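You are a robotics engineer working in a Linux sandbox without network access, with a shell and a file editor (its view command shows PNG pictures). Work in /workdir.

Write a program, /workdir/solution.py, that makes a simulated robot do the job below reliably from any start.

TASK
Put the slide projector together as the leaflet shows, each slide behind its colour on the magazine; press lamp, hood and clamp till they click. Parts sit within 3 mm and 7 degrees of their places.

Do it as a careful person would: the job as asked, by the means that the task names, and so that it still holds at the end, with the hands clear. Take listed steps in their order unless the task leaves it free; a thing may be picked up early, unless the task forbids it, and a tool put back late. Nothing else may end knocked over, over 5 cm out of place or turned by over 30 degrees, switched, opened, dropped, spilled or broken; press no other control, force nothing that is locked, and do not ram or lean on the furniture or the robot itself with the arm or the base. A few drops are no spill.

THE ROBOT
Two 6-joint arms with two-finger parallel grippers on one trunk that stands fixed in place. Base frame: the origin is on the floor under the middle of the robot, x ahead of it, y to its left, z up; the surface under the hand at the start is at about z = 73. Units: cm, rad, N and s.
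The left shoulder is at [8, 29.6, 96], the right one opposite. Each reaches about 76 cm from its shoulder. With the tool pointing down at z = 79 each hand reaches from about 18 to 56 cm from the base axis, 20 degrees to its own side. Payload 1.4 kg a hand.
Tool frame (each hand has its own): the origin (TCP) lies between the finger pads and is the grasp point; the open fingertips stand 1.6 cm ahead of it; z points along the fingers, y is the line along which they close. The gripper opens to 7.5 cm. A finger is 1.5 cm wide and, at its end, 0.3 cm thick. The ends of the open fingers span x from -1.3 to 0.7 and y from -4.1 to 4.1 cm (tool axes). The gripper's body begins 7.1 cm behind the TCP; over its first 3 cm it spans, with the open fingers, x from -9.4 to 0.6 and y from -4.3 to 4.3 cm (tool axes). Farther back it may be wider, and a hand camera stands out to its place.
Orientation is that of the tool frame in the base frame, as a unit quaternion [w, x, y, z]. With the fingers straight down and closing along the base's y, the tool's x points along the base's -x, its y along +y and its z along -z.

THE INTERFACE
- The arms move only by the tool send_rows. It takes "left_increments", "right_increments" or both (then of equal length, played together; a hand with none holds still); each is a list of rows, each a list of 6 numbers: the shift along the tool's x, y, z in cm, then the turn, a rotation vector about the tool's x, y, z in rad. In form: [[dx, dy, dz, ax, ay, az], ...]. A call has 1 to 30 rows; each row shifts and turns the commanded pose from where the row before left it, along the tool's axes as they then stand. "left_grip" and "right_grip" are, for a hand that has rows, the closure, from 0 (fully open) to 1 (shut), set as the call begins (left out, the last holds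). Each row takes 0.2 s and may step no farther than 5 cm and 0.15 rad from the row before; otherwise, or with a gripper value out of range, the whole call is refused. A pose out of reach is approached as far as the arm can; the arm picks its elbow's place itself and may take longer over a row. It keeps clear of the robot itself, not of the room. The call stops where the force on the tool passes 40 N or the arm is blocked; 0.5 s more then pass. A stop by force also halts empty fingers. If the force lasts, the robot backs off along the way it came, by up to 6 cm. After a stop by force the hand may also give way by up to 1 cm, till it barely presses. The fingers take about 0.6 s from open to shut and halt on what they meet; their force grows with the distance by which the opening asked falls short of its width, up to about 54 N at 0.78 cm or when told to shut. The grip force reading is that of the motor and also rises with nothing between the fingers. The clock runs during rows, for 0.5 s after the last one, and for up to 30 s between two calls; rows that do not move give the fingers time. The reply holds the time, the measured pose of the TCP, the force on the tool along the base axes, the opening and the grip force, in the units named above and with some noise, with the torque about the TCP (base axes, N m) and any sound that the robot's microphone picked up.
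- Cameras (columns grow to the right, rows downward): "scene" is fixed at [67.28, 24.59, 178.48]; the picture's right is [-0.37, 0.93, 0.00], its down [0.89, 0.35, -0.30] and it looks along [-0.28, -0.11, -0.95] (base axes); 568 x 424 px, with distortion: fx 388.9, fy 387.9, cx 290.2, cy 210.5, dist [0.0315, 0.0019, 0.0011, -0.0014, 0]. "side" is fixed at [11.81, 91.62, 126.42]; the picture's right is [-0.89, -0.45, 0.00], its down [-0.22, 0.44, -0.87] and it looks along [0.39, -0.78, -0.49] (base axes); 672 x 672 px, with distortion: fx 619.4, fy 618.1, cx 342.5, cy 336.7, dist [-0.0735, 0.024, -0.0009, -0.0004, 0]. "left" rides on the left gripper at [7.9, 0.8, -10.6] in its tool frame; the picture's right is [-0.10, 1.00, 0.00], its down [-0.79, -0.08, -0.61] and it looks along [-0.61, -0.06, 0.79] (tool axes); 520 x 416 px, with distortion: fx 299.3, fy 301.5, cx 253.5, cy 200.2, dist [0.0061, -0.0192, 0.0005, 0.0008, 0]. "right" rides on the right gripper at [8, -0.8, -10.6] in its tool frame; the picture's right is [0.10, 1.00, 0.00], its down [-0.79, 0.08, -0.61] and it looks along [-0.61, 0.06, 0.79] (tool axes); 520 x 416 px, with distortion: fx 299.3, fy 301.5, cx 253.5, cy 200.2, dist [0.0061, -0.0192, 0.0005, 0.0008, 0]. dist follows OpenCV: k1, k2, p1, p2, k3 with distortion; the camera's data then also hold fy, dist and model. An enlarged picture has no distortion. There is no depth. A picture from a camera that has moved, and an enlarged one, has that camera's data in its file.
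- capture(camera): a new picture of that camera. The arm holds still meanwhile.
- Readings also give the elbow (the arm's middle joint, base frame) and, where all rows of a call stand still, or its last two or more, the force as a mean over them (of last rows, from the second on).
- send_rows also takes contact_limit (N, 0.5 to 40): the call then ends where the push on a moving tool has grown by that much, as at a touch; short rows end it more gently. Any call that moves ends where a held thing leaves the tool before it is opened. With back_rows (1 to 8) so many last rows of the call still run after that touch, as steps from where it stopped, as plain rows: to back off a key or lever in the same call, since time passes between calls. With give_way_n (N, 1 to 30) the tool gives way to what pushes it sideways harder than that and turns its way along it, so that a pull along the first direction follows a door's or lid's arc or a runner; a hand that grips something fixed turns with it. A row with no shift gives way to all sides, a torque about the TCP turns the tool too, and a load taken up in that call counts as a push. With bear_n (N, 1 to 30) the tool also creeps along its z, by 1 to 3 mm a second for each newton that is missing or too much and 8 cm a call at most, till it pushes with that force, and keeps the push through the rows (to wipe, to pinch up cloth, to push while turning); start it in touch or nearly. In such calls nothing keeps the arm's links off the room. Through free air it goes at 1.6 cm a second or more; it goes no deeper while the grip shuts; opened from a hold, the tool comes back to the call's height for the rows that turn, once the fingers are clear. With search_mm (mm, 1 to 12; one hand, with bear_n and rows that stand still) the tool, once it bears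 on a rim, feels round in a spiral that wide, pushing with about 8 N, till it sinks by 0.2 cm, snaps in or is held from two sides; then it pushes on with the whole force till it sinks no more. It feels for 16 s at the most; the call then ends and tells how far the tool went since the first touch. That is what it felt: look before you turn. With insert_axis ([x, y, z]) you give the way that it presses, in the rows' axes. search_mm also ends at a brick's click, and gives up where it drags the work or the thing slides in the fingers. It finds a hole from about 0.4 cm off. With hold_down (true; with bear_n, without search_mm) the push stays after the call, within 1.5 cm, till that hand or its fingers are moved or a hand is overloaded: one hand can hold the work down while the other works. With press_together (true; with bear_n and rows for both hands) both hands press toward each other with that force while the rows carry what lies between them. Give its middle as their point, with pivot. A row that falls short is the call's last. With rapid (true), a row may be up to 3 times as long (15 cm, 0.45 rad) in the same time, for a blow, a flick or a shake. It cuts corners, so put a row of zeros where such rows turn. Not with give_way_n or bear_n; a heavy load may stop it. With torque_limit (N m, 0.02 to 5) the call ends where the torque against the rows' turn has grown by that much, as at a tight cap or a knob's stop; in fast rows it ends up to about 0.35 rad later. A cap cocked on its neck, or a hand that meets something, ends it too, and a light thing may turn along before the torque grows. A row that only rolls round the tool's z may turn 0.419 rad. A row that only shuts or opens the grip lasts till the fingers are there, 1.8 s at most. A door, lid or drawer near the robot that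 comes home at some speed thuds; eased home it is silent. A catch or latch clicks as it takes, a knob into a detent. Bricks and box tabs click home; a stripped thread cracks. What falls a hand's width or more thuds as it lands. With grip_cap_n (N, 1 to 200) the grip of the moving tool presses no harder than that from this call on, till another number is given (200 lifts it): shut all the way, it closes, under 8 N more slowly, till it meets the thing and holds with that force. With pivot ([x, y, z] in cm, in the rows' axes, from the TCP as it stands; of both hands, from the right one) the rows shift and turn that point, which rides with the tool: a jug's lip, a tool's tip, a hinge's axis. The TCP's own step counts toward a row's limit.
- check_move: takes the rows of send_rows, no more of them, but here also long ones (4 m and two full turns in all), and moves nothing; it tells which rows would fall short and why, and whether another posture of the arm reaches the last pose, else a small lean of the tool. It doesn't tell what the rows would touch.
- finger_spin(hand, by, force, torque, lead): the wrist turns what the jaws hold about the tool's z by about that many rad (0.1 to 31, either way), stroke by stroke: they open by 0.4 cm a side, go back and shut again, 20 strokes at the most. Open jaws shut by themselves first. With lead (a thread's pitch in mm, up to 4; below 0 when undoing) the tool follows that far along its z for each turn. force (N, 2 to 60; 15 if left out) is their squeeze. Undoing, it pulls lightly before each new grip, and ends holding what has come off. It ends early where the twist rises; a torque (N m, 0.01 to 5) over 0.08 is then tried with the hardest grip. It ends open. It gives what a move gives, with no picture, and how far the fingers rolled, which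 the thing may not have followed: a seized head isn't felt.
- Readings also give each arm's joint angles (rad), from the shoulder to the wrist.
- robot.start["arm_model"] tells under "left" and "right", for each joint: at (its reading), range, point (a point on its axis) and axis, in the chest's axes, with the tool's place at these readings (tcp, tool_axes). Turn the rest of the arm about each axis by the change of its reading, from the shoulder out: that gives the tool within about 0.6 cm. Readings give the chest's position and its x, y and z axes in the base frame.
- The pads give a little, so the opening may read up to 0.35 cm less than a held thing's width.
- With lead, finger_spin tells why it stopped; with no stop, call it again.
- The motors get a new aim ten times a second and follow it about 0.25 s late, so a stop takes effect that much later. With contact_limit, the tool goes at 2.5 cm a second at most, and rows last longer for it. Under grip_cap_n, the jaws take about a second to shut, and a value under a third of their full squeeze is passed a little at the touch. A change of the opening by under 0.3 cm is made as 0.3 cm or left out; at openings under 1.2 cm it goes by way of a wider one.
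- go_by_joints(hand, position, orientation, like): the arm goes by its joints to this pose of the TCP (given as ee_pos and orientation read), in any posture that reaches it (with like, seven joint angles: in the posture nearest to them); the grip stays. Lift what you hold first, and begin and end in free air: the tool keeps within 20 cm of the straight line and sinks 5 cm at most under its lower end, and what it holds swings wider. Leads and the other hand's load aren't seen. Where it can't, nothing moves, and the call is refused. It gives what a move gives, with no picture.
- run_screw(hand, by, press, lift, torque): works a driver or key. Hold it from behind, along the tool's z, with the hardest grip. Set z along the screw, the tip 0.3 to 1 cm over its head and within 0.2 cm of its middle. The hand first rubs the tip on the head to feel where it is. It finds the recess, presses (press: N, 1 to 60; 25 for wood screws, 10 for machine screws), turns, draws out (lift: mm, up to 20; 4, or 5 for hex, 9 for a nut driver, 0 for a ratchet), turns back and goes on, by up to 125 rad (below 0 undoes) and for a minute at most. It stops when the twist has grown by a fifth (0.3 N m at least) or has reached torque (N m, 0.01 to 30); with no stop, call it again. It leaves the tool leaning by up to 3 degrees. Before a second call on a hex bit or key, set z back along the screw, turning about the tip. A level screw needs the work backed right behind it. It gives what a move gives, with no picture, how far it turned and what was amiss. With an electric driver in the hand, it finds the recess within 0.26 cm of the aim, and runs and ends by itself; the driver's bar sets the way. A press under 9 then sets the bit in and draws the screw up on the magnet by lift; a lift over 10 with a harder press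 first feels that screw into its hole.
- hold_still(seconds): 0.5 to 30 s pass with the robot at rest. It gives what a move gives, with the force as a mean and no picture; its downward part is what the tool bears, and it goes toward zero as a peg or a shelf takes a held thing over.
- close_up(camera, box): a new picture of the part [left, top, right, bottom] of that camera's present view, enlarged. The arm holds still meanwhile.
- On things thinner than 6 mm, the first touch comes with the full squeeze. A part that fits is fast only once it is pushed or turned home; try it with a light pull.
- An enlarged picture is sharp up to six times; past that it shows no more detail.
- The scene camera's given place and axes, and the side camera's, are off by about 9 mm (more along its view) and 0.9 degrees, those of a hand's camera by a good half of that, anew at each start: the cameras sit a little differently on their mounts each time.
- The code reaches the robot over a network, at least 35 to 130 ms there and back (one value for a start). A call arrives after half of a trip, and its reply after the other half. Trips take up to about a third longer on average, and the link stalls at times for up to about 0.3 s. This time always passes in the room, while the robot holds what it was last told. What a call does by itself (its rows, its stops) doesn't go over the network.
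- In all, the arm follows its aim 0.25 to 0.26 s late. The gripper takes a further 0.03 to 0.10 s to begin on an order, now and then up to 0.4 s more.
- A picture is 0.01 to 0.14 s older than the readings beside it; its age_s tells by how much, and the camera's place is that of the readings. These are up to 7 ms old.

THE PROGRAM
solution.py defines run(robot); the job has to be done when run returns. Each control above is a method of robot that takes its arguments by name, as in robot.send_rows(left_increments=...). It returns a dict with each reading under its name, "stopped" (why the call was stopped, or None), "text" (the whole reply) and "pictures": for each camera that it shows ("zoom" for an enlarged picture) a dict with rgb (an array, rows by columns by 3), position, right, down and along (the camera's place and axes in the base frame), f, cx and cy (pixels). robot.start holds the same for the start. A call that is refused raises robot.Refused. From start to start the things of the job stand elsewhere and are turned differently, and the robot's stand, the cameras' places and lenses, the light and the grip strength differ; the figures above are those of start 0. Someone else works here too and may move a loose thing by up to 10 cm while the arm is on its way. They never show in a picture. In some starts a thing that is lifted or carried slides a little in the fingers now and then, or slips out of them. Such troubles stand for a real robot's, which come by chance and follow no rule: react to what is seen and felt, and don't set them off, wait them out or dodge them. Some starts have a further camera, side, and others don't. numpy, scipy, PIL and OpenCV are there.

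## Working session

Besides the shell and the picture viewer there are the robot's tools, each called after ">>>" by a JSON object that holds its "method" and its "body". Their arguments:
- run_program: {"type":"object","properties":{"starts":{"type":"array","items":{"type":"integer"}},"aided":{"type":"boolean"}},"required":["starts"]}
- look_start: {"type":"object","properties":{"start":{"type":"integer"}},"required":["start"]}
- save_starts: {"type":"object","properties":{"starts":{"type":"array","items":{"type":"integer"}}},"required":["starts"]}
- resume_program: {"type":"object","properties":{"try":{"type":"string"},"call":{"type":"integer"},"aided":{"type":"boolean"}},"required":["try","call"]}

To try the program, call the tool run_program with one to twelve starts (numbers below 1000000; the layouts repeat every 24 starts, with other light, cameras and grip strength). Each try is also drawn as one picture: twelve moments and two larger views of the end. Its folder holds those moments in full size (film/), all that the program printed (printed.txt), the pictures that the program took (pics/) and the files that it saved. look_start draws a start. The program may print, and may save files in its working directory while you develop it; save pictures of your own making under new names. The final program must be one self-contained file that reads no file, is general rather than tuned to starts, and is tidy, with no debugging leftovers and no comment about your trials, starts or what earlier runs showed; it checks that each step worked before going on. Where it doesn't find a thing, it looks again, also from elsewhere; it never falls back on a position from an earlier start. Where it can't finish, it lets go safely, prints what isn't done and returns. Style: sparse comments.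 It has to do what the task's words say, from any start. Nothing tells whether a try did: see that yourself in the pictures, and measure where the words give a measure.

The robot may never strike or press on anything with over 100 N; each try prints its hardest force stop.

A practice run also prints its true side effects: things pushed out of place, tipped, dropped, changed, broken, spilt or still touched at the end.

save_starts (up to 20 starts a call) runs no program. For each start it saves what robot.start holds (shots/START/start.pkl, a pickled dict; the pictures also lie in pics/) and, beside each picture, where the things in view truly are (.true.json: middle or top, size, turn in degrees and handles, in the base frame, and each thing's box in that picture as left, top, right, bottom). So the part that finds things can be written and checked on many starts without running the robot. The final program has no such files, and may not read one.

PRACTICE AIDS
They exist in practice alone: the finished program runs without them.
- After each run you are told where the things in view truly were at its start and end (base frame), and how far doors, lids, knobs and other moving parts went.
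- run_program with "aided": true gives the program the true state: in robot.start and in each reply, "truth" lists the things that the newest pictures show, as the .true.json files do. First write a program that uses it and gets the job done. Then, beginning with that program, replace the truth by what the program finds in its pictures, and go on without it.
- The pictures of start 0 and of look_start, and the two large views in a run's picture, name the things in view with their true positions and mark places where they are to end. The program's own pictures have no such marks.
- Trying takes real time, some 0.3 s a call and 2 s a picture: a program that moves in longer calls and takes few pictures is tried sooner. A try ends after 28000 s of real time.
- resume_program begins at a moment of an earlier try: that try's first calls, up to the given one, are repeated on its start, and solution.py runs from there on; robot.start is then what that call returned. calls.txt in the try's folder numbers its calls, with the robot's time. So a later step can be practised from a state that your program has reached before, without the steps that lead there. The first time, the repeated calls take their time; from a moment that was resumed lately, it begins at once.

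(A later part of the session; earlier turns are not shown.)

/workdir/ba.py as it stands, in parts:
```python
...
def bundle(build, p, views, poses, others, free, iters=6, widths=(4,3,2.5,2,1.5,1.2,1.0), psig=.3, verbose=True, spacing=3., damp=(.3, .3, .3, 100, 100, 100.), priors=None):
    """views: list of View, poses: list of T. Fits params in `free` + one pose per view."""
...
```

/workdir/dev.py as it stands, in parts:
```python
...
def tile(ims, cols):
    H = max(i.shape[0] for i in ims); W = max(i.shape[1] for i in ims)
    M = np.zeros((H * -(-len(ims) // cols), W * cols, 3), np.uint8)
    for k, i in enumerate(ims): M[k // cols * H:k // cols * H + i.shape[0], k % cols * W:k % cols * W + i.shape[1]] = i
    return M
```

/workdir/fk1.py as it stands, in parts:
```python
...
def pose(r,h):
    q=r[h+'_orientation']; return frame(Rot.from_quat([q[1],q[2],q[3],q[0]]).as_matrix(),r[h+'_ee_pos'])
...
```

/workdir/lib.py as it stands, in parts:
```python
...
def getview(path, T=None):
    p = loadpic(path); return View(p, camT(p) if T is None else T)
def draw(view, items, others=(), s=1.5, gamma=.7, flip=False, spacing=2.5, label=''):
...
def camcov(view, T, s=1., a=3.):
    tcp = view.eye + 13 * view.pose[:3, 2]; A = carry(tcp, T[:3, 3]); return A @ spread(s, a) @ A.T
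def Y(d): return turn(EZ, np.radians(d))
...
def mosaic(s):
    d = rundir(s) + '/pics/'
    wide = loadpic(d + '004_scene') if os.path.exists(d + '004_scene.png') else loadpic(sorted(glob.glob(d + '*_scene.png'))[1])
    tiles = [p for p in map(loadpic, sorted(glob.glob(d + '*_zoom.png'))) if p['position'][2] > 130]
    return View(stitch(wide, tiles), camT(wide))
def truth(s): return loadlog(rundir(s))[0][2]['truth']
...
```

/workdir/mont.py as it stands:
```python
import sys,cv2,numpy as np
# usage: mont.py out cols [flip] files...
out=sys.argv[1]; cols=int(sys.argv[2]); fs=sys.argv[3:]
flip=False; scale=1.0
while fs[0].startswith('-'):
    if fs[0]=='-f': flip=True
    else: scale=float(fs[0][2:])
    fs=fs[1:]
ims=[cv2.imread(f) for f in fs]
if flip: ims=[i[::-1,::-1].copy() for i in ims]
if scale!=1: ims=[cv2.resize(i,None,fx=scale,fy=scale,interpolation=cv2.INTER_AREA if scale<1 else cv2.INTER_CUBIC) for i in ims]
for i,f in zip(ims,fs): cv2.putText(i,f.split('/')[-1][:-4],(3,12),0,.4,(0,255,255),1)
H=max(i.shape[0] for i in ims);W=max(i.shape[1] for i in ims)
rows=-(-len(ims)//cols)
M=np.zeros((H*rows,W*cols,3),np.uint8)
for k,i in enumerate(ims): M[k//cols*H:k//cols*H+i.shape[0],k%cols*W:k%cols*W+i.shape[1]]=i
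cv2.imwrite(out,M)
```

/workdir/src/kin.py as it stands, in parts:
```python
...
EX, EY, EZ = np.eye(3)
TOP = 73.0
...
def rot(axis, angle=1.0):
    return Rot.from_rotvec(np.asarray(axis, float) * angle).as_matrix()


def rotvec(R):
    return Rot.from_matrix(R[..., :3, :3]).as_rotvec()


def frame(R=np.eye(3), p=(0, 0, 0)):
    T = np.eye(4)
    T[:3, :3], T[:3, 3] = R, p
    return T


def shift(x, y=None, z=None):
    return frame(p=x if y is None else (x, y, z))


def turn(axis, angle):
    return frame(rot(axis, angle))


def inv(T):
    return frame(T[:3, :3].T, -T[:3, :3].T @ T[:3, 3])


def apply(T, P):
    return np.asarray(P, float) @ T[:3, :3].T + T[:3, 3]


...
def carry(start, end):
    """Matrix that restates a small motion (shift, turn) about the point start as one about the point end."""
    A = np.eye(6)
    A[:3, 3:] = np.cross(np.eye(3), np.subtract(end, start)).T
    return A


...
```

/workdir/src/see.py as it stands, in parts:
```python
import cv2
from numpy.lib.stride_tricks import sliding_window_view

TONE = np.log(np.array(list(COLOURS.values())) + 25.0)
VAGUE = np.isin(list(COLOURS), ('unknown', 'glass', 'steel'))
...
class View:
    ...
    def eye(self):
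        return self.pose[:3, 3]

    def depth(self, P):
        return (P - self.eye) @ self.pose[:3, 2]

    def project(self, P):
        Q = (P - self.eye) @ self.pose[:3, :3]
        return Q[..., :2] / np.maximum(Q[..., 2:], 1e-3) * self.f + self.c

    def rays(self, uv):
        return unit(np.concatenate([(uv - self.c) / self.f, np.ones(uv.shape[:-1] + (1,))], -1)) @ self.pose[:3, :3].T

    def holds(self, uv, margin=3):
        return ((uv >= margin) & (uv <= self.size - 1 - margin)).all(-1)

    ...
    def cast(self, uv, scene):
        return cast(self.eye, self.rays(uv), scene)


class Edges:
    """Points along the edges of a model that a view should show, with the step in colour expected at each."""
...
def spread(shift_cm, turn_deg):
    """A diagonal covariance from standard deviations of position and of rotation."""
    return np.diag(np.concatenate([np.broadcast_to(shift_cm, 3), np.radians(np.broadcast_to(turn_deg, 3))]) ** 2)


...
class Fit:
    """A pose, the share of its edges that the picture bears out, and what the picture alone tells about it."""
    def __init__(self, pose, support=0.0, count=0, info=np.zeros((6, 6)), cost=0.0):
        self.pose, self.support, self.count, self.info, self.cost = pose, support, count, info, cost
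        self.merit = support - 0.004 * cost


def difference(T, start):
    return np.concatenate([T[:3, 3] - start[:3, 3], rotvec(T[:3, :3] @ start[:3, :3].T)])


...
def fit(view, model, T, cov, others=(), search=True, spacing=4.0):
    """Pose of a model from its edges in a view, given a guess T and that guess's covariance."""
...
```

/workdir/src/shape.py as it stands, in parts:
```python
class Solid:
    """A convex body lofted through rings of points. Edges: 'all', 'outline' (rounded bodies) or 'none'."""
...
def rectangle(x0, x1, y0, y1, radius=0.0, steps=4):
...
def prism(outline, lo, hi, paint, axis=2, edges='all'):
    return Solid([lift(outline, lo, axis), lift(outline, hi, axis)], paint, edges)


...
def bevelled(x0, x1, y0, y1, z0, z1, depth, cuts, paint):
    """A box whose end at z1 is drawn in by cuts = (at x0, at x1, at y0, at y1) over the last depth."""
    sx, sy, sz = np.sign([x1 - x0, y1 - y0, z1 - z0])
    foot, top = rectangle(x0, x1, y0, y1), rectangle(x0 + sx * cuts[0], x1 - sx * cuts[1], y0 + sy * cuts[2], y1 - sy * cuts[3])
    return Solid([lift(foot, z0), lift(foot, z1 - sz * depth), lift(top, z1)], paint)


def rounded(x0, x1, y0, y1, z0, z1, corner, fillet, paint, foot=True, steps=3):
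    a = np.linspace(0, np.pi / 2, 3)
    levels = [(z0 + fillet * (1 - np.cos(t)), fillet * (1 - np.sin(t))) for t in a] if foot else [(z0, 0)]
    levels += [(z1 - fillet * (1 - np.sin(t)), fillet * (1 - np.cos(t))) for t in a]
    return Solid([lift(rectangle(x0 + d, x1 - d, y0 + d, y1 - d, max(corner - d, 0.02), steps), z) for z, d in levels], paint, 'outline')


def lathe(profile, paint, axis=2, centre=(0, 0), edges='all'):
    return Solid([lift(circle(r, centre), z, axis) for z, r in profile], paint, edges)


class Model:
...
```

```bash
cd /workdir && export OMP_NUM_THREADS=1 OPENBLAS_NUM_THREADS=1 && cat > src/models.py <<'E'


COLOURS = {
    'unknown': (100, 100, 100), 'glass': (100, 100, 100), 'table': (62, 78, 66), 'wood': (134, 110, 75),
    'deck': (93, 97, 97), 'dark': (47, 47, 45), 'finger': (56, 55, 52), 'china': (178, 174, 157),
    'cream': (151, 146, 125), 'beige': (129, 116, 87), 'steel': (134, 133, 123), 'brass': (133, 105, 44),
    'bulb': (141, 138, 124), 'scarlet': (134, 66, 59), 'filter': (70, 109, 74), 'paper': (194, 188, 168),
    'red': (143, 64, 53), 'orange': (174, 105, 57), 'yellow': (175, 149, 61), 'green': (70, 105, 68),
    'blue': (59, 78, 115), 'purple': (89, 64, 105), 'white': (172, 168, 154)}
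PAINTS = {name: k for k, name in enumerate(COLOURS)}
LABELS = ('green', 'red', 'white', 'blue', 'yellow', 'purple', 'orange')
SIGNS = (-1, 1)
DECK, AXIS_Y, AXIS_Z, BOARD = 3.0, 4.0, 6.3, 0.8
SLOTS = {'mirror': (-11.0, 0.38), 'rear': (-5.0, 0.48), 'filter': (-2.8, 0.28), 'front': (-0.6, 0.48)}
SOCKET_X, HOOD_X, GATE_X, CRADLE_X, WELL = -8.1, -5.7, 2.6, 8.4, (1.0, -4.8)
OPTICS_HOLDERS = ((-7.5, 0.38), (-2.5, 0.48), (2.5, 0.48), (7.5, 0.28))
SLIDE_HOLDERS = tuple((3.0 * k, 0.23) for k in range(-3, 4))
HOLDER_Y, RING, LENS_REST = -10.5, (5.0, -0.5), (-4.55, 9.52)


def slot(x, y, half, foot, top, paint, cut):
    out = []
    for s in SIGNS:
        inner = y + s * 2.58
        out.append(bevelled(x - half - 0.26, x + half + 0.26, inner, inner + s * 0.26, foot, top, 0.2, (0, 0, cut, 0), paint))
        out += [bevelled(x + t * half, x + t * (half + 0.26), y + s * 2.15, inner, foot, top, 0.2, (cut, 0, 0, 0), paint) for t in SIGNS]
    return out


def cradle(x, y, foot, bed, top, paint):
    out = [box(x + t * 1.28, x + t * 2.11, y - 1.96, y + 1.96, foot, bed, paint) for t in SIGNS]
    return out + [bevelled(x + t * 1.28, x + t * 2.11, y + s * 1.96, y + s * 2.71, foot, top, 0.22, (0.19, 0.19, 0.17, 0), paint)
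                  for s in SIGNS for t in SIGNS]


def fence(x, y, a, b, top, paint):
    out = [bevelled(x + s * a, x + s * (a + 0.4), y - b - 0.4, y + b + 0.4, DECK, top, 0.24, (0.22, 0, 0, 0), paint) for s in SIGNS]
    return out + [bevelled(x - a, x + a, y + s * b, y + s * (b + 0.4), DECK, top, 0.24, (0, 0, 0.22, 0), paint) for s in SIGNS]


def disc(radius, level, paint, axis=2, centre=(0, 0), height=0.01):
    return lathe([(level, radius), (level + height, radius)], paint, axis, centre)


def projector_model():
    y = AXIS_Y
    out = [rounded(-13.5, 13.5, -8.8, 8.8, 0, DECK, 1.2, 0.25, 'deck', steps=6)]
    for x, half in SLOTS.values():
        out += [box(x - half, x + half, y - 2.58, y + 2.58, DECK, 3.8, 'dark'), *slot(x, y, half, DECK, 5.8, 'dark', 0.11)]
    out += [disc(1.41, DECK, 'china', 2, (SOCKET_X, y), 1.4), disc(0.95, 4.4, 'glass', 2, (SOCKET_X, y))]
    for y0, y1, z0, z1 in ((-3.2, 3.2, DECK, 4.5), (-3.2, 3.2, 8.1, 9.6), (-3.2, -1.8, 4.5, 8.1), (1.8, 3.2, 4.5, 8.1)):
        out.append(rounded(GATE_X - 0.4, GATE_X + 0.4, y + y0, y + y1, z0, z1, 0.12, 0.12, 'dark'))
    out += cradle(CRADLE_X, y, DECK, 4.4, 6.5, 'deck')
    out += [box(CRADLE_X - 1.28, CRADLE_X + 1.28, y + s * 1.96, y + s * 2.71, DECK, 5.3, 'deck') for s in SIGNS]
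    out += fence(HOOD_X, y, 6.67, 3.77, 3.6, 'deck') + fence(*WELL, 5.72, 2.9, 3.7, 'dark')
    return Model(out + [disc(0.22, DECK, 'steel', 2, (s * 12.4, v), 0.05) for s in SIGNS for v in (-7.7, -1.43)])


def magazine_model(labels=LABELS):
    a, b, inner_a, inner_b, floor = 5.66, 2.835, 5.34, 2.535, 0.375
    out = [box(-inner_a, inner_a, -inner_b, inner_b, 0, floor, 'beige')]
    for s in SIGNS:
        out.append(box(s * inner_a, s * a, -b, b, 0, 2.6, 'beige'))
        out.append(bevelled(-inner_a, inner_a, s * inner_b, s * b, 0, 2.6, 0.15, (0, 0, 0.13, 0), 'beige'))
        for k in range(8):
            x0, x1 = max(1.5 * (k - 4) + 0.2, -inner_a), min(1.5 * (k - 3) - 0.2, inner_a)
            out.append(bevelled(x0, x1, s * 1.93, s * inner_b, floor, 2.57, 0.22, (0.22 * (k > 0), 0.22 * (k < 7), 0, 0), 'beige'))
    out.append(rounded(a - 0.2, a + 1.53, -0.98, 0.98, 1.36, 2.34, 0.15, 0.15, 'dark'))
    return Model(out + [box(1.5 * (k - 3) - 0.6, 1.5 * (k - 3) + 0.6, -b - 0.01, -b, 0.89, 2.3, c) for k, c in enumerate(labels)])


def lens_model():
    return Model([disc(2.145, -3.85, 'dark', 0, height=1.1), disc(1.91, -2.75, 'steel', 0, height=4.41),
                  disc(2.15, 1.66, 'dark', 0, height=2.19), disc(2.2, 2.46, 'scarlet', 0, height=0.29)])


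def hood_model():
    vents = [box(x - 0.114, x + 0.114, s * 3.7, s * 3.71, 2.27, 5.2, 'dark') for s in SIGNS for x in -5.1 + 0.705 * np.arange(9)]
    return Model([box(-6.6, 6.6, -3.7, 3.7, 0, 6.72, 'cream'), rounded(-4.78, 2.98, -1.45, 1.45, 6.72, 8.45, 0.17, 0.17, 'dark', foot=False),
                  disc(1.9, 6.6, 'glass', 0, (0, 3.3)), *vents])


def lamp_model():
    return Model([lathe([(0, 0.68), (0.08, 0.76), (1.62, 0.76)], 'brass'),
                  lathe([(1.62, 0.79), (2.03, 1.1), (4.94, 1.1)], 'bulb', edges='outline'),
                  lathe([(4.94, 1.1), (5.25, 1.1), (5.68, 0.88), (6.0, 0.55)], 'dark', edges='outline'), disc(1.102, 4.94, 'dark')])


def clamp_model():
    legs = [bevelled(-1.23, 1.23, s * 2.04, s * 2.7, 3.17, 0, 0.3, (0.18, 0.18, 0.2, 0), 'scarlet') for s in SIGNS]
    return Model([rounded(-1.23, 1.23, -2.65, 2.65, 3.17, 3.77, 0.14, 0.14, 'scarlet'), *legs])


def plate_model(half, paint, *windows):
    return Model([box(-half, half, -2.5, 2.5, -2.5, 2.5, paint), *windows])


def tray_model(holders):
    out = [prism(rectangle(-10.74, 10.74, -15, 15, 1.0, 6), 0, BOARD, 'wood')]
    for x, half in holders:
        out += slot(x, HOLDER_Y, half, BOARD, 2.15, 'wood', 0.01)
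    if holders is OPTICS_HOLDERS:
        return Model(out + [disc(1.45, BOARD, 'wood', 2, RING, 1.3), disc(0.95, 2.1, 'glass', 2, RING)])
    return Model(out + (cradle(*LENS_REST, BOARD, 1.4, 3.3, 'wood') if holders else []))


FINGER = ((1.41, -0.51, -0.03, 0.26), (-1.09, -2.94, 0.1, 0.69), (-2.82, -4.33, 0.19, 1.36), (-4.32, -6.23, 0.27, 2.2))


def finger_model(opening):
    out = []
    for s in SIGNS:
        rings = [[(x, s * (opening / 2 + y), z) for x, y in ((0.69, inner), (back, inner), (back, outer), (0.69, outer))] for z, back, inner, outer in FINGER]
        out += [Solid(rings[k:k + 2], 'finger', 'outline') for k in range(3)]
    return Model(out)


TABLE = Model([box(-100, 100, -100, 100, -1, 0, 'table', 'none')])
BULGE = lathe([(-0.75, 0.3), (-0.64, 1.2), (-0.4, 1.9), (0.4, 1.9), (0.64, 1.2), (0.75, 0.3)], 'glass', 0)
MODELS = {
    'projector': projector_model(), 'magazine': magazine_model(), 'lens': lens_model(), 'hood': hood_model(),
    'lamp': lamp_model(), 'clamp': clamp_model(), 'condenser': plate_model(0.39, 'dark', BULGE),
    'mirror': plate_model(0.3, 'steel', disc(2.0, -0.33, 'dark', 0, height=0.03), disc(2.0, 0.3, 'glass', 0)),
    'filter': plate_model(0.2, 'filter', disc(2.0, -0.21, 'glass', 0, height=0.42)),
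    'board': tray_model(()), 'optics tray': tray_model(OPTICS_HOLDERS), 'slide tray': tray_model(SLIDE_HOLDERS),
    'leaflet': Model([prism(np.array([[0, 0], [29, 0], [14.5, 27]]), -20, 20, 'paper', 1)]),
    **{c: plate_model(0.15, c, box(-0.16, 0.16, -1.75, 1.75, -1.2, 1.2, 'glass')) for c in LABELS}}
E
cat > m_win.py <<'E'
from ba import *
cams,trays=pickle.load(open('cams.pkl','rb'))
R='runs/008_start2/pics/'; tr={t['name']:t for t in truth(2)}
Ttr=lambda t:shift(t['centre'])@Y(t['yaw'])
ims=[]
def go(build,p,T0,names,others=(),fixed=()):
    views=[getview(R+n+'_zoom') for n in names]; M=build(p)
    rs=[fit(v,M,T0,camcov(v,T0),[(TABLE,shift(50,0,73))]) for v in views]; poses=[r.pose for r in rs]; print([round(r.support,2) for r in rs])
    p,poses=bundle(build,p,views,poses,[()]*len(views),[k for k in p if k not in fixed],iters=7,widths=(8,6,4,3,2,1.5),verbose=False)
    ims.extend(draw(v,[(build(p),T)],s=.8,flip=True,spacing=3,gamma=.85) for v,T in zip(views,poses))
go(lambda p:plate_model(.3,'steel',disc(p['r'],-.3-p['h'],'dark',0,height=p['h']),disc(p['r2'],.3,'glass',0)),dict(r=2.,h=.03,r2=2.),Ttr(tr['lamp mirror']),['127','132'])
def slides(p): return Model([s for k,c in enumerate('yellow green blue purple white'.split()) for s in (box(3*k-6-.15,3*k-6+.15,-2.5,2.5,-2.5,2.5,c),box(3*k-6-.16,3*k-6+.16,-p['a'],p['a'],-p['b'],p['c'],'glass'))])
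go(slides,dict(a=1.75,b=1.2,c=1.2),Ttr(tr['blue slide']),['091'])
# leaflet
views=[];poses=[]
for s in range(24):
    d=dict(pickle.load(open(f'v/det{s}.pkl','rb'))); v=mosaic(s)
    if 'leaflet' in d and s not in (6,7,9,18): T=cams[s]@inv(v.pose)@d['leaflet']; v.pose=cams[s]; views.append(v); poses.append(shift(*T[:2,3],73)@turn(EZ,np.arctan2(T[1,0],T[0,0])))
b=lambda p:Model([prism(np.array([[0,p['z']],[p['d'],p['z']],[p['d'],p['h']]]),-p['w'],p['w'],'paper',1)])
p=dict(d=14.5,h=27.,w=20.,z=.1)
p,poses=bundle(b,p,views,poses,[[(TABLE,shift(50,0,73))]]*len(views),['d','h','w'],iters=8,widths=(12,10,8,6,4,3,2,1.5),psig=5,verbose=False,damp=(.1,.1,1e8,1e10,1e10,10))
print(np.array([[*T[:2,3],np.degrees(np.arctan2(T[1,0],T[0,0]))] for T in poses]).round(0).T)
for i in (0,1,2): ims.append(cv2.resize(draw(views[i],[(b(p),poses[i])],s=1,spacing=1),(416,333),interpolation=cv2.INTER_AREA))
cv2.imwrite('v/a.png',tile(ims,3))
E
rm -f v/a.png; python m_win.py
```

```text
[np.float64(0.54), np.float64(0.51)]
r=2.058, h=-0.006, r2=2.064
[np.float64(0.61)]
a=1.753, b=1.141?, c=1.172Traceback (most recent call last):
  File "/workdir/m_win.py", line 21, in <module>
    p,poses=bundle(b,p,views,poses,[[(TABLE,shift(50,0,73))]]*len(views),['d','h','w'],iters=8,widths=(12,10,8,6,4,3,2,1.5),psig=5,verbose=False,damp=(.1,.1,1e8,1e10,1e10,10))
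            ~~~~~~^^^^^^^^^^^^^^^^^^^^^^^^^^^^^^^^^^^^^^^^^^^^^^^^^^^^^^^^^^^^^^^^^^^^^^^^^^^^^^^^^^^^^^^^^^^^^^^^^^^^^^^^^^^^^^^^^^^^^^^^^^^^^^^^^^^^^^^^^^^^^^^^^^^^^^^^^^^^^
  File "/workdir/ba.py", line 14, in bundle
    pl, h = peaks(e.profiles(v, uv, nm, int(3 * width + 2)), 4)
                  ~~~~~~~~~~^^^^^^^^^^^^^^^^^^^^^^^^^^^^^^^
  File "/workdir/src/see.py", line 108, in profiles
    left, middle, right = [sample(view.log, uv[:, None] + offsets + s * along) for s in (-1, 0, 1)]
                           ~~~~~~^^^^^^^^^^^^^^^^^^^^^^^^^^^^^^^^^^^^^^^^^^^^^
  File "/workdir/src/see.py", line 18, in sample
    out = cv2.remap(image, flat[..., 0], flat[..., 1], cv2.INTER_LINEAR, borderMode=cv2.BORDER_REPLICATE)
cv2.error: OpenCV(4.12.0) /io/opencv/modules/imgproc/src/imgwarp.cpp:1703: error: (-215:Assertion failed) !_map1.empty() in function 'remap'
```

View /workdir/v/a.png

```text
The path /workdir/v/a.png does not exist. Please provide a valid path.
```

```bash
cd /workdir && export OMP_NUM_THREADS=1 OPENBLAS_NUM_THREADS=1 && python - <<'E'
s=open('m_win.py').read()
s=s.replace("p=dict(d=14.5,h=27.,w=20.,z=.1)\n","p=dict(d=14.5,h=27.,w=20.,z=.1)\nok=[i for i,(v,T) in enumerate(zip(views,poses)) if len(Edges(v,b(p),T).index)>60 and abs(np.arctan2(T[1,0],T[0,0]))<.3]; print(len(ok),len(views)); views=[views[i] for i in ok]; poses=[poses[i] for i in ok]\n")
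open('m_win.py','w').write(s)
E
rm -f v/a.png; python m_win.py; ls v/a.png
```

```text
[np.float64(0.54), np.float64(0.51)]
r=2.058, h=-0.006, r2=2.064
[np.float64(0.61)]
a=1.753, b=1.141?, c=1.172
6 20
d=15.171?, h=26.653?, w=21.123?
[[ 72.  68.   7.  67.   2.  76.]
 [ 20.  -1. -24.   2.  49.  15.]
 [ -0.   3.   6.  11.   2.  -8.]]
v/a.png
```

View /workdir/v/a.png

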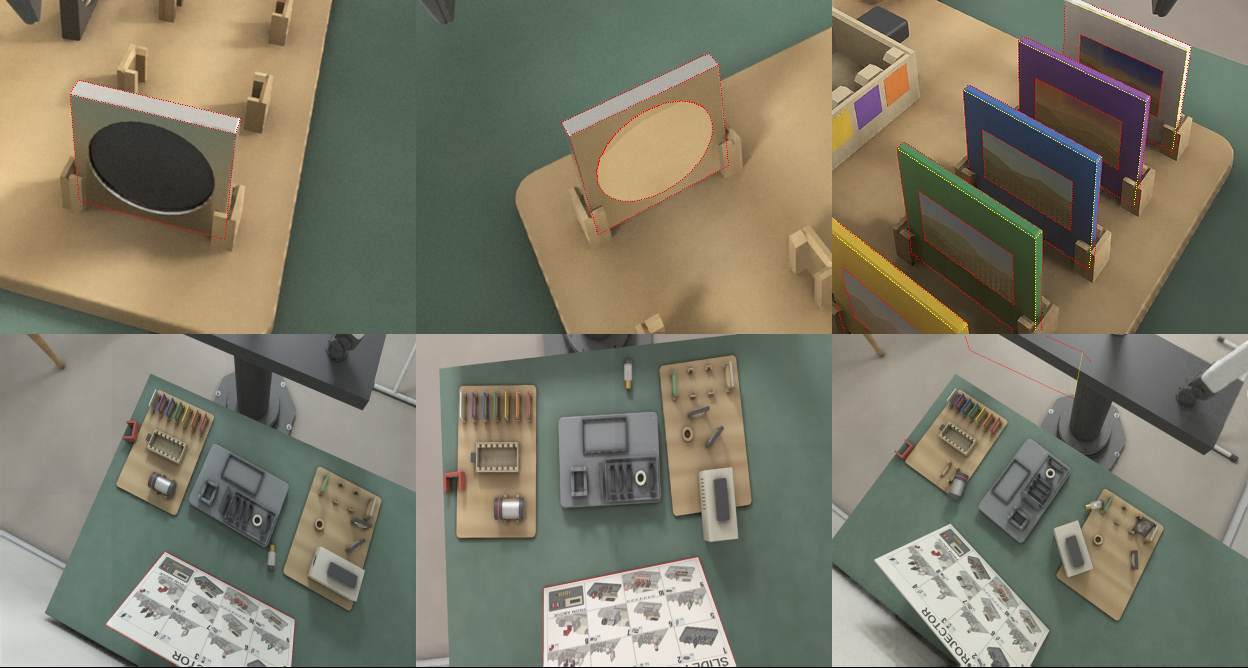

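```bash
cd /workdir && export OMP_NUM_THREADS=1 OPENBLAS_NUM_THREADS=1 && python - <<'E'
s=open('src/models.py').read()
s=s.replace("disc(2.0, -0.33, 'dark', 0, height=0.03), disc(2.0, 0.3, 'glass', 0)","disc(2.06, -0.31, 'dark', 0), disc(2.06, 0.3, 'glass', 0)")
s=s.replace("disc(2.0, -0.21, 'glass', 0, height=0.42)","disc(2.06, -0.21, 'glass', 0, height=0.42)").replace("-1.75, 1.75, -1.2, 1.2","-1.75, 1.75, -1.16, 1.16")
s=s.replace("np.array([[0, 0], [29, 0], [14.5, 27]]), -20, 20","np.array([[0, 0], [15.3, 0], [15.2, 26.7]]), -21.1, 21.1")
open('src/models.py','w').write(s)
E
cat > src/find.py <<'E'


def shades(rgb):
    """Lightness and two hue coordinates of colours."""
    x = np.log(np.asarray(rgb, np.float32) + 10)
    return np.stack([x.mean(-1), x[..., 0] - x[..., 1], x[..., 2] - x[..., 1]], -1)


SHADES = shades(list(COLOURS.values()))
VIVID = ('brass', 'scarlet', 'filter', 'red', 'orange', 'yellow', 'green', 'blue', 'purple')
PALE = ('china', 'cream', 'bulb', 'paper', 'white')


def likeness(seen, paint):
    """How well colours (as shades) agree with a paint, from 0 to 1, allowing for shadow."""
    name, d = list(COLOURS)[paint], seen - SHADES[paint]
    hue = SHADES[paint, 1:]
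    fade = np.clip(-(d[..., 1:] @ hue) / (hue @ hue), -0.1, 0.3 if name in VIVID else 0.15)
    width = 0.07 if name in VIVID else 0.05 if name in ('steel', 'dark', 'bulb', 'white') else 0.03
    light = np.where(d[..., 0] > 0, d[..., 0] / (0.25 if name == 'dark' else 0.45), d[..., 0] / (0.45 if name in PALE else 0.7))
    return np.exp(-0.5 * (((d[..., 1:] + fade[..., None] * hue) ** 2).sum(-1) / width ** 2 + light ** 4))


def headings(ways, step=12):
    """Each way of resting (axis and angle of its tilt, and the turn that repeats it) at every heading."""
    return [rot(EZ, np.radians(a)) @ rot(axis, np.radians(tilt)) for axis, tilt, period in ways for a in np.arange(0, period, step)]


PLATE_RESTS = headings([(EY, 0, 180), (EY, 90, 90), (EY, 45, 360)])
RESTS = {
    'projector': headings([(EY, 0, 360)]), 'board': headings([(EY, 0, 180)]),
    'leaflet': [rot(EZ, a) for a in np.radians(np.arange(-24, 25, 6))],
    'hood': headings([(EY, 0, 360), (EX, 90, 360), (EX, -90, 360)]), 'magazine': headings([(EY, 0, 360), (EX, 90, 360), (EX, -90, 360)]),
    'lens': headings([(EY, 0, 360), (EY, 25, 360), (EY, -25, 360), (EY, 90, 1), (EY, -90, 1)]),
    'clamp': headings([(EY, 90, 360), (EY, 0, 180), (EY, 180, 180), (EX, 90, 360)]), 'lamp': headings([(EY, 90, 360), (EY, 0, 1)]),
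    'mirror': headings([(EY, 0, 360), (EY, 90, 90), (EY, -90, 90)]),
    'condenser': PLATE_RESTS, 'filter': PLATE_RESTS, **{c: headings([(EY, 0, 180), (EY, 90, 180), (EY, 45, 360)]) for c in LABELS}}


class Survey:
    """Finds things in a view by their colours, with the table's green as the measure of the light."""

    def __init__(self, view):
        self.view = view
        seen = shades(cv2.GaussianBlur(view.rgb.astype(np.float32), (0, 0), 0.7))
        few, table = seen[::5, ::5].reshape(-1, 3), SHADES[PAINTS['table']]
        green = few[(few[:, 1] < 0.5 * table[1]) & (few[:, 2] - few[:, 1] < 0.3)]
        self.seen = seen + table - (np.median(green, 0) if len(green) > 200 else table)
        self.matches, self.evidences = {}, {}
        self.ground = np.maximum(self.match(PAINTS['table']), self.match(PAINTS['wood']))
        self.taken = np.zeros(seen.shape[:2], np.uint8)
        bare = cv2.morphologyEx(np.uint8(self.match(PAINTS['table']) > 0.4), cv2.MORPH_OPEN, np.ones((5, 5)))
        count, labels, stats, _ = cv2.connectedComponentsWithStats(bare)
        large = 1 + np.flatnonzero(stats[1:, cv2.CC_STAT_AREA] > 0.02 * stats[1:, cv2.CC_STAT_AREA].max(initial=0))
        self.outline = cv2.convexHull(cv2.findNonZero(np.uint8(np.isin(labels, large))))[:, 0] if count > 1 else np.zeros((1, 2), np.int32)
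        self.table = cv2.fillConvexPoly(np.zeros_like(self.taken), self.outline, 1)

    def match(self, paint):
        if paint not in self.matches:
            self.matches[paint] = likeness(self.seen, paint)
        return self.matches[paint]

    def evidence(self, paint):
        """For each pixel, from -1 to 1: how much it speaks for this paint against the bare table or a tray."""
        if paint not in self.evidences:
            name, match = list(COLOURS)[paint], self.match(paint)
            ground = self.match(PAINTS['table']) if name == 'wood' else self.ground
            against = (1 - match) * (0.3 + 0.7 * ground) * (0.5 if name == 'steel' else 1)
            self.evidences[paint] = (match * (1 - ground) - against) * (1 if name in VIVID else self.table)
        return self.evidences[paint]

    def take(self, model, T, margin=3):
        for solid in model.solids:
            hull = cv2.convexHull(self.view.project(apply(T, solid.points)).astype(np.int32))
            cv2.fillConvexPoly(self.taken, hull, 1)
            cv2.polylines(self.taken, [hull], True, 1, margin)

    def agreement(self, model, T, others=()):
        """Mean evidence over what the view shows of a model."""
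        view, uv = self.view, self.view.project(apply(T, model.points))
        lo, hi = np.clip(uv.min(0), 0, view.size - 1).astype(int), np.clip(uv.max(0), 0, view.size - 1).astype(int)
        step = 1 + int(np.sqrt((hi - lo).prod()) / 70)
        uv = np.mgrid[lo[0]:hi[0] + 1:step, lo[1]:hi[1] + 1:step].reshape(2, -1).T
        _, which, _, paint, _ = view.cast(uv, [(model, T), *others])
        own = (which == 0) & (paint > PAINTS['glass'])
        total = sum(self.evidence(k)[uv[own & (paint == k), 1], uv[own & (paint == k), 0]].sum() for k in np.unique(paint[own]))
        return total / max(own.sum(), 10)

    def sites(self, model, radius, count, allowed):
        """Places where the model's paints gather, on a picture shrunk to some pixels per radius."""
        k = min(1.0, 10 / radius)
        shrink = lambda image: cv2.resize(np.float32(image), None, fx=k, fy=k, interpolation=cv2.INTER_AREA)
        free, heat = 1 - shrink(self.taken), 0
        for paint, share in model.shares.items():
            near = cv2.GaussianBlur(shrink(np.maximum(self.evidence(paint), 0)) * free, (0, 0), 0.45 * radius * k)
            heat = heat + np.sqrt(share * np.maximum(near, 0))
        rows, columns = np.nonzero((heat == cv2.dilate(heat, np.ones((7, 7)))) & (heat > 0.08))
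        uv = (np.column_stack([columns, rows])[np.argsort(-heat[rows, columns])] + 0.5) / k
        return [p for p in uv if allowed(self.view.on_level(p, TOP))][:count]

    def placings(self, kind, level, allowed, count):
        """Rough poses from matching the painted outline of each way of resting around the likely sites."""
        view, model = self.view, MODELS[kind]
        radius = model.radius * view.f / np.linalg.norm(view.on_level(view.size / 2, TOP) - view.eye)
        k = min(1.0, 24 / radius)
        maps = {paint: cv2.resize(np.float32(np.where(self.taken, -0.1, self.evidence(paint))), None, fx=k, fy=k, interpolation=cv2.INTER_AREA)
                for paint in model.shares}
        tries = []
        for n, site in enumerate(self.sites(model, radius, count, allowed)):
            base = level(view.on_level(site, TOP + 1))
            half = int(1.1 * k * model.radius * view.f / view.depth(view.on_level(site, base + model.radius / 2))) + 1
            reach, middle = int(0.8 * half), np.rint((site + 0.5) * k - 0.5)
            grid = (np.stack(np.meshgrid(*[np.arange(-half, half + 1)] * 2), -1) + middle + 0.5) / k - 0.5
            corner = np.float32(np.column_stack([np.eye(2), half + reach - middle]))
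            crops = {paint: cv2.warpAffine(image, corner, (2 * (half + reach) + 1,) * 2, flags=cv2.INTER_NEAREST) for paint, image in maps.items()}
            for R in RESTS[kind]:
                height = base - ((model.points - model.centre) @ R[2]).min()
                place = lambda uv: frame(R, view.on_level(uv, height) - R @ model.centre)
                paints = view.cast(grid.reshape(-1, 2), [(model, place(grid[half, half]))])[3].reshape(grid.shape[:2])
                score = sum(cv2.matchTemplate(crops[paint], np.float32(paints == paint), cv2.TM_CCORR) for paint in crops)
                _, top, _, at = cv2.minMaxLoc(score)
                tries.append((top, n, place(grid[half, half] + (np.array(at) - reach) / k)))
        chosen, marks = [], model.points[::3]
        for top, n, T in sorted(tries, key=lambda t: -t[0]):
            like = any(np.abs(apply(T, marks) - apply(other, marks)).max() < 0.45 * model.radius for _, other in chosen)
            if top > 0 and not like and sum(m == n for m, _ in chosen) < 3:
                chosen.append((n, T))
        return [T for _, T in chosen[:3 * count]]

    def check(self, kind, T, cov, scene):
        result = fit(self.view, MODELS[kind], T, cov, scene, spacing=2.5)
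        result.colour = self.agreement(MODELS[kind], result.pose, scene)
        result.merit = (result.merit + 0.5 * result.colour) * result.count / (result.count + 20)
        return result

    def find(self, kind, scene, level=lambda P: TOP, allowed=lambda P: True, count=3):
        """The best fit among the likely places of a thing."""
        model, found = MODELS[kind], [Fit(np.eye(4))]
        for T in self.placings(kind, level, allowed, count):
            lever, tilt = carry(apply(T, model.centre), T[:3, 3]), 7 if model.radius < 10 else 0.7
            found.append(self.check(kind, T, lever @ spread([0.2 + 0.04 * model.radius] * 2 + [0.5], [tilt, tilt, 7]) @ lever.T, scene))
        return max(found, key=lambda f: f.merit)


def in_holder(tray, x):
    return tray @ shift(x, HOLDER_Y, BOARD + 2.5)


def take_stock(survey):
    """Fits of all that stands on the table, by name; what the view doesn't bear out is left out."""
    found, scene = {}, [(TABLE, shift(50, 0, TOP))]
    on_table = lambda P: 15 < P[0] < 105 and abs(P[1]) < 80

    def keep(name, result, least=0.3):
        if result.merit > least:
            found[name] = result
            scene.append((MODELS[kind_of(name)], result.pose))
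            if 'tray' not in name:
                survey.take(*scene[-1])

    def level(P):
        return TOP + BOARD * any((np.abs(apply(inv(f.pose), P)[:2]) < [10.7, 15]).all() for name, f in found.items() if 'tray' in name)

    for name in ('projector', 'leaflet'):
        keep(name, survey.find(name, scene, allowed=on_table, count=2), 0.15)
    first = survey.find('board', scene, allowed=on_table)
    second = survey.find('board', scene, allowed=lambda P: on_table(P) and np.linalg.norm(P - first.pose[:3, 3]) > 25)
    ways = [[board.pose, board.pose @ turn(EZ, np.pi)] for board in (first, second)]
    colours = lambda T: np.array([[survey.agreement(MODELS[c], in_holder(T, x)) for c in LABELS] for x, _ in SLIDE_HOLDERS])
    k, slides = max(((k, T) for k in (0, 1) for T in ways[k]), key=lambda way: colours(way[1]).max(1).sum())
    optics = max(ways[1 - k], key=lambda T: survey.check('filter', in_holder(T, 7.5), spread(0.2, 2), scene).merit
                 + survey.check('mirror', in_holder(T, -7.5), spread(0.2, 2), scene).merit)
    for name, T in (('slide tray', slides), ('optics tray', optics)):
        keep(name, survey.check(name, T, spread(0.3, 1), scene))
    held = [('mirror', in_holder(optics, -7.5)), ('filter', in_holder(optics, 7.5))]
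    held += [(LABELS[c], in_holder(slides, SLIDE_HOLDERS[h][0])) for h, c in zip(*linear_sum_assignment(-colours(slides)))]
    around = scene[:]
    for name, T in held:
        keep(name, survey.check(name, T, spread(0.12, 1.5), around + [(MODELS[n], P) for n, P in held if n != name]), 0.15)
    for name in ('hood', 'magazine', 'lens', 'clamp', 'lamp', 'condenser 1', 'condenser 2', *[n for n, _ in held if n not in found]):
        keep(name, survey.find(kind_of(name), scene, level, on_table, 4))
    return found


def kind_of(name):
    return name.rstrip(' 12')
E
python - <<'E'
s=open('/workdir/src/see.py').read()
s=s.replace("from numpy.lib.stride_tricks import sliding_window_view\n","from numpy.lib.stride_tricks import sliding_window_view\nfrom scipy.optimize import linear_sum_assignment\n")
s=s.replace("    def holds(self","    def on_level(self, uv, z):\n        rays = self.rays(np.asarray(uv, float))\n        return self.eye + rays * (z - self.eye[2]) / np.minimum(rays[..., 2:], -1e-3)\n\n    def holds(self")
s=s.replace("self.merit = support - 0.004 * cost","self.merit, self.colour = support - 0.004 * cost, 0.0")
open('/workdir/src/see.py','w').write(s)
E
cat > t2.py <<'E'
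from lib import *
import time
NAMES={'slide projector':'projector','slide magazine':'magazine','lamp mirror':'mirror','heat filter':'filter'}
def tname(t): n=t['name']; return NAMES.get(n) or (n.split()[0] if n.endswith(' slide') else n.split()[-1])
CEN={'projector':[0,0,4.8],'magazine':[.76,0,1.3],'lamp':[0,0,3],'hood':[0,0,4.3]}
if __name__=='__main__':
  cams,trays=pickle.load(open('cams.pkl','rb'))
  for s in map(int,sys.argv[1:]):
    t=time.time(); v=mosaic(s); S=Survey(v); F=take_stock(S); t=time.time()-t
    C=cams[s]@inv(v.pose); line=''; tr=truth(s)
    for n,f in F.items():
        if n in('leaflet','clamp') or 'tray' in n: 
            if 'tray' in n:
                d=np.abs(difference(C@f.pose,trays['left' if 'opt' in n else 'right'][s])).max()
                if d<.8: continue
                line+=' BAD'
            line+=f' {n[:4]} {f.merit:.2f}'; continue
        c=apply(C@f.pose,CEN.get(n,[0,0,0])); d=min(np.linalg.norm(c-x['centre']) for x in tr if tname(x)==kind_of(n))
        if d>.8 or f.merit<.45: line+=f' {n}[{d:.1f}] {f.support:.2f}/{f.colour:.2f}'
    miss=[n for n in ['projector','leaflet','slide tray','optics tray','mirror','filter','hood','magazine','lens','clamp','lamp','condenser 1','condenser 2',*LABELS] if n not in F]
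    print(s,line,'MISS' if miss else '',*miss,f'{t:.0f}s')
    sc=[(MODELS[kind_of(n)],f.pose) for n,f in F.items()]
    im=draw(v,sc,[(TABLE,shift(50,0,73))],s=1,gamma=.85,spacing=2); uv=v.project(np.array([f.pose[:3,3] for n,f in F.items()])); lo=np.maximum(uv.min(0)-110,0).astype(int); hi=(uv.max(0)+110).astype(int)
    cv2.imwrite(f'v/det{s}.png',im[lo[1]:hi[1],lo[0]:hi[0]])
    pickle.dump(({n:C@f.pose for n,f in F.items()},apply(C,v.on_level(S.outline,TOP))),open(f'v/det{s}.pkl','wb'))
E
cat > all24.sh <<'E'
export OMP_NUM_THREADS=1 OPENBLAS_NUM_THREADS=1
python $1 $(seq 0 11) > v/o1.txt 2>&1 & python $1 $(seq 12 23) > v/o2.txt 2>&1; wait; cat v/o1.txt v/o2.txt
E
bash all24.sh t2.py
```

```text
0  leaf 0.99 green[0.1] 0.55/-0.03 white[0.1] 0.51/-0.00 clam 0.57  12s
1  leaf 0.86 filter[0.2] 0.28/0.56 green[0.1] 0.54/-0.05 clam 0.53 condenser 2[2.5] 0.33/0.57  13s
2  projector[0.9] 0.45/0.77 leaf 0.93 red[0.2] 0.43/0.15 green[0.2] 0.36/-0.08 hood[1.1] 0.73/0.75 magazine[1.3] 0.67/0.70 lens[1.8] 0.72/0.45 clam 0.54 lamp[2.0] 0.61/0.79 condenser 1[2.2] 0.75/0.36 condenser 2[2.2] 0.70/0.37  8s
3  leaf 0.91 BAD slid 0.76 white[67.9] 0.13/0.60 lens[0.8] 0.56/0.52 clam 0.61 lamp[0.8] 0.56/0.51 mirror[74.4] 0.66/0.19 filter[0.8] 0.58/0.35 MISS optics tray 11s
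4  leaf 0.97 green[0.1] 0.45/0.03 clam 0.35 condenser 1[1.0] 0.65/0.24 condenser 2[0.9] 0.66/0.06  10s
5  leaf 0.72 red[0.3] 0.45/0.25 purple[0.1] 0.40/0.30 clam 0.53 condenser 2[1.1] 0.42/0.65 MISS green 11s
6  leaf 0.95 filter[0.1] 0.29/0.59 green[0.5] 0.54/-0.04 clam 0.57  11s
7  leaf 0.81 filter[0.5] 0.29/0.58 hood[0.9] 0.74/0.79 clam 0.53  10s
8  leaf 0.92 filter[0.4] 0.27/0.48 green[0.4] 0.49/-0.02 clam 0.44  10s
9  projector[1.1] 0.41/0.79 leaf 0.73 filter[0.1] 0.26/0.68 orange[0.8] 0.68/0.20 yellow[0.9] 0.60/0.02 green[0.9] 0.55/-0.04 blue[1.0] 0.67/0.21 purple[1.0] 0.55/0.14 white[1.0] 0.62/0.02 magazine[2.6] 0.62/0.52 lens[3.1] 0.75/0.39 clam 0.53 lamp[1.4] 0.45/0.60 condenser 1[1.0] 0.71/0.32 condenser 2[1.5] 0.57/0.51  11s
10  red[0.4] 0.47/-0.08 green[0.2] 0.42/0.00 clam 0.52 lamp[26.4] 0.29/0.39 MISS leaflet 12s
11  projector[2.3] 0.39/0.64 leaf 0.77 BAD slid 0.48 hood[0.8] 0.77/0.74 magazine[2.6] 0.62/0.51 lens[2.2] 0.64/0.32 clam 0.49 lamp[2.2] 0.59/0.59 condenser 1[2.2] 0.68/0.05 yellow[1.4] 0.51/0.32 purple[1.4] 0.47/0.11 red[1.4] 0.42/0.23 orange[1.5] 0.46/0.74 blue[1.4] 0.49/0.13 white[1.7] 0.63/0.55 MISS condenser 2 green 9s
12  leaf 0.43 green[0.2] 0.41/-0.00 magazine[0.9] 0.65/0.60 clam 0.67  11s
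13  projector[1.3] 0.43/0.73 leaf 0.84 BAD slid 0.48 BAD opti 0.34 mirror[26.1] 0.10/0.37 hood[1.2] 0.72/0.76 magazine[1.6] 0.68/0.64 lens[1.8] 0.52/0.59 lamp[2.0] 0.67/0.68 condenser 1[1.3] 0.68/0.30 condenser 2[2.1] 0.74/0.09 filter[2.1] 0.49/0.27 yellow[1.4] 0.77/0.76 white[1.4] 0.80/0.25 purple[1.4] 0.44/0.16 red[1.3] 0.47/0.77 orange[1.4] 0.62/0.94 blue[1.4] 0.57/0.35 green[1.3] 0.65/0.32 MISS clamp 13s
14  projector[2.0] 0.42/0.62 leaf 0.91 BAD slid 0.45 BAD opti 0.41 mirror[24.7] 0.29/0.60 magazine[2.2] 0.62/0.50 lens[1.8] 0.62/0.50 clam 0.38 condenser 1[1.3] 0.61/0.41 condenser 2[1.1] 0.70/0.13 orange[1.2] 0.44/0.28 yellow[1.3] 0.46/0.07 green[1.3] 0.61/0.01 purple[1.4] 0.48/0.11 white[76.3] 0.47/0.13 red[1.2] 0.50/0.26 blue[1.4] 0.54/0.15 MISS filter 12s
15  leaf 1.01 green[0.3] 0.40/0.03 blue[0.2] 0.35/0.53 purple[0.3] 0.38/0.11 clam 0.65  9s
16  leaf 0.90 red[0.2] 0.37/0.06 green[0.2] 0.38/-0.20 purple[0.2] 0.41/0.19 magazine[1.0] 0.63/0.57 clam 0.56  11s
17  leaf 0.97 BAD slid 0.49 magazine[1.1] 0.64/0.52 clam 0.46 white[1.0] 0.68/0.33 MISS green 11s
18  leaf 0.97 BAD slid 0.37 BAD opti 0.35 orange[1.5] 0.38/0.23 yellow[1.4] 0.31/-0.01 magazine[1.1] 0.64/0.48 lens[1.2] 0.66/0.45 clam 0.44 lamp[1.1] 0.58/0.59 condenser 1[1.3] 0.69/0.06 condenser 2[2.4] 0.32/0.57 mirror[52.0] 0.53/0.94 filter[1.3] 0.50/0.41 white[36.7] 0.66/0.83 red[1.3] 0.51/-0.15 green[1.3] 0.52/-0.17 blue[1.3] 0.54/0.09 purple[1.5] 0.53/0.38  13s
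19  leaf 0.93 filter[0.1] 0.31/0.44 green[0.1] 0.47/-0.03 clam 0.56 MISS condenser 2 10s
20  leaf 0.94 red[0.2] 0.44/0.21 green[0.3] 0.40/0.04 purple[0.2] 0.39/0.36 clam 0.51  10s
21  leaf 0.88 filter[0.6] 0.37/0.48 purple[0.8] 0.46/0.19 white[0.9] 0.55/0.03 magazine[0.8] 0.59/0.47 clam 0.47  10s
22  leaf 0.74 red[0.1] 0.43/0.35 green[0.2] 0.46/0.05 purple[0.2] 0.37/0.21 hood[1.8] 0.72/0.80 clam 0.68 lamp[0.9] 0.55/0.63 condenser 1[0.8] 0.51/0.69 condenser 2[1.0] 0.53/0.61  11s
23  leaf 0.82 red[0.2] 0.42/0.16 green[0.1] 0.41/0.24 hood[0.8] 0.74/0.77 magazine[0.9] 0.64/0.76 lens[1.3] 0.72/0.47 clam 0.66 lamp[1.3] 0.79/0.18 condenser 1[1.4] 0.70/0.23 condenser 2[2.2] 0.58/0.43  8s
```

```bash
cd /workdir && python mont.py v/a.png 2 -s0.7 v/det11.png v/det18.png v/det3.png v/det13.png && python - <<'E'
from lib import *
cams,_=pickle.load(open('cams.pkl','rb'))
for s in (2,3,9,11,13,14,17,18,23):
    v=mosaic(s); D=inv(v.pose)@cams[s]; print(s,D[:3,3],np.degrees(rotvec(D)))
E
```

```text
2 [0.093 0.029 1.908] [-0.171 -0.281  0.008]
3 [-0.3   -0.151 -0.969] [-0.168  0.105  0.02 ]
9 [-0.345  0.582  0.983] [-1.11  -0.605  0.78 ]
11 [-0.149  0.102 -2.541] [-0.762 -0.049  0.026]
13 [-0.591  0.136 -2.117] [ 0.109 -0.47  -0.496]
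14 [-0.139 -0.331 -1.478] [ 0.446 -0.769 -0.605]
17 [ 0.135 -0.138 -1.085] [-0.069  0.744 -0.205]
18 [-0.11  -0.017 -1.115] [0.237 0.213 0.438]
23 [ 0.105 -0.316  1.614] [ 0.511 -0.103  0.07 ]
```

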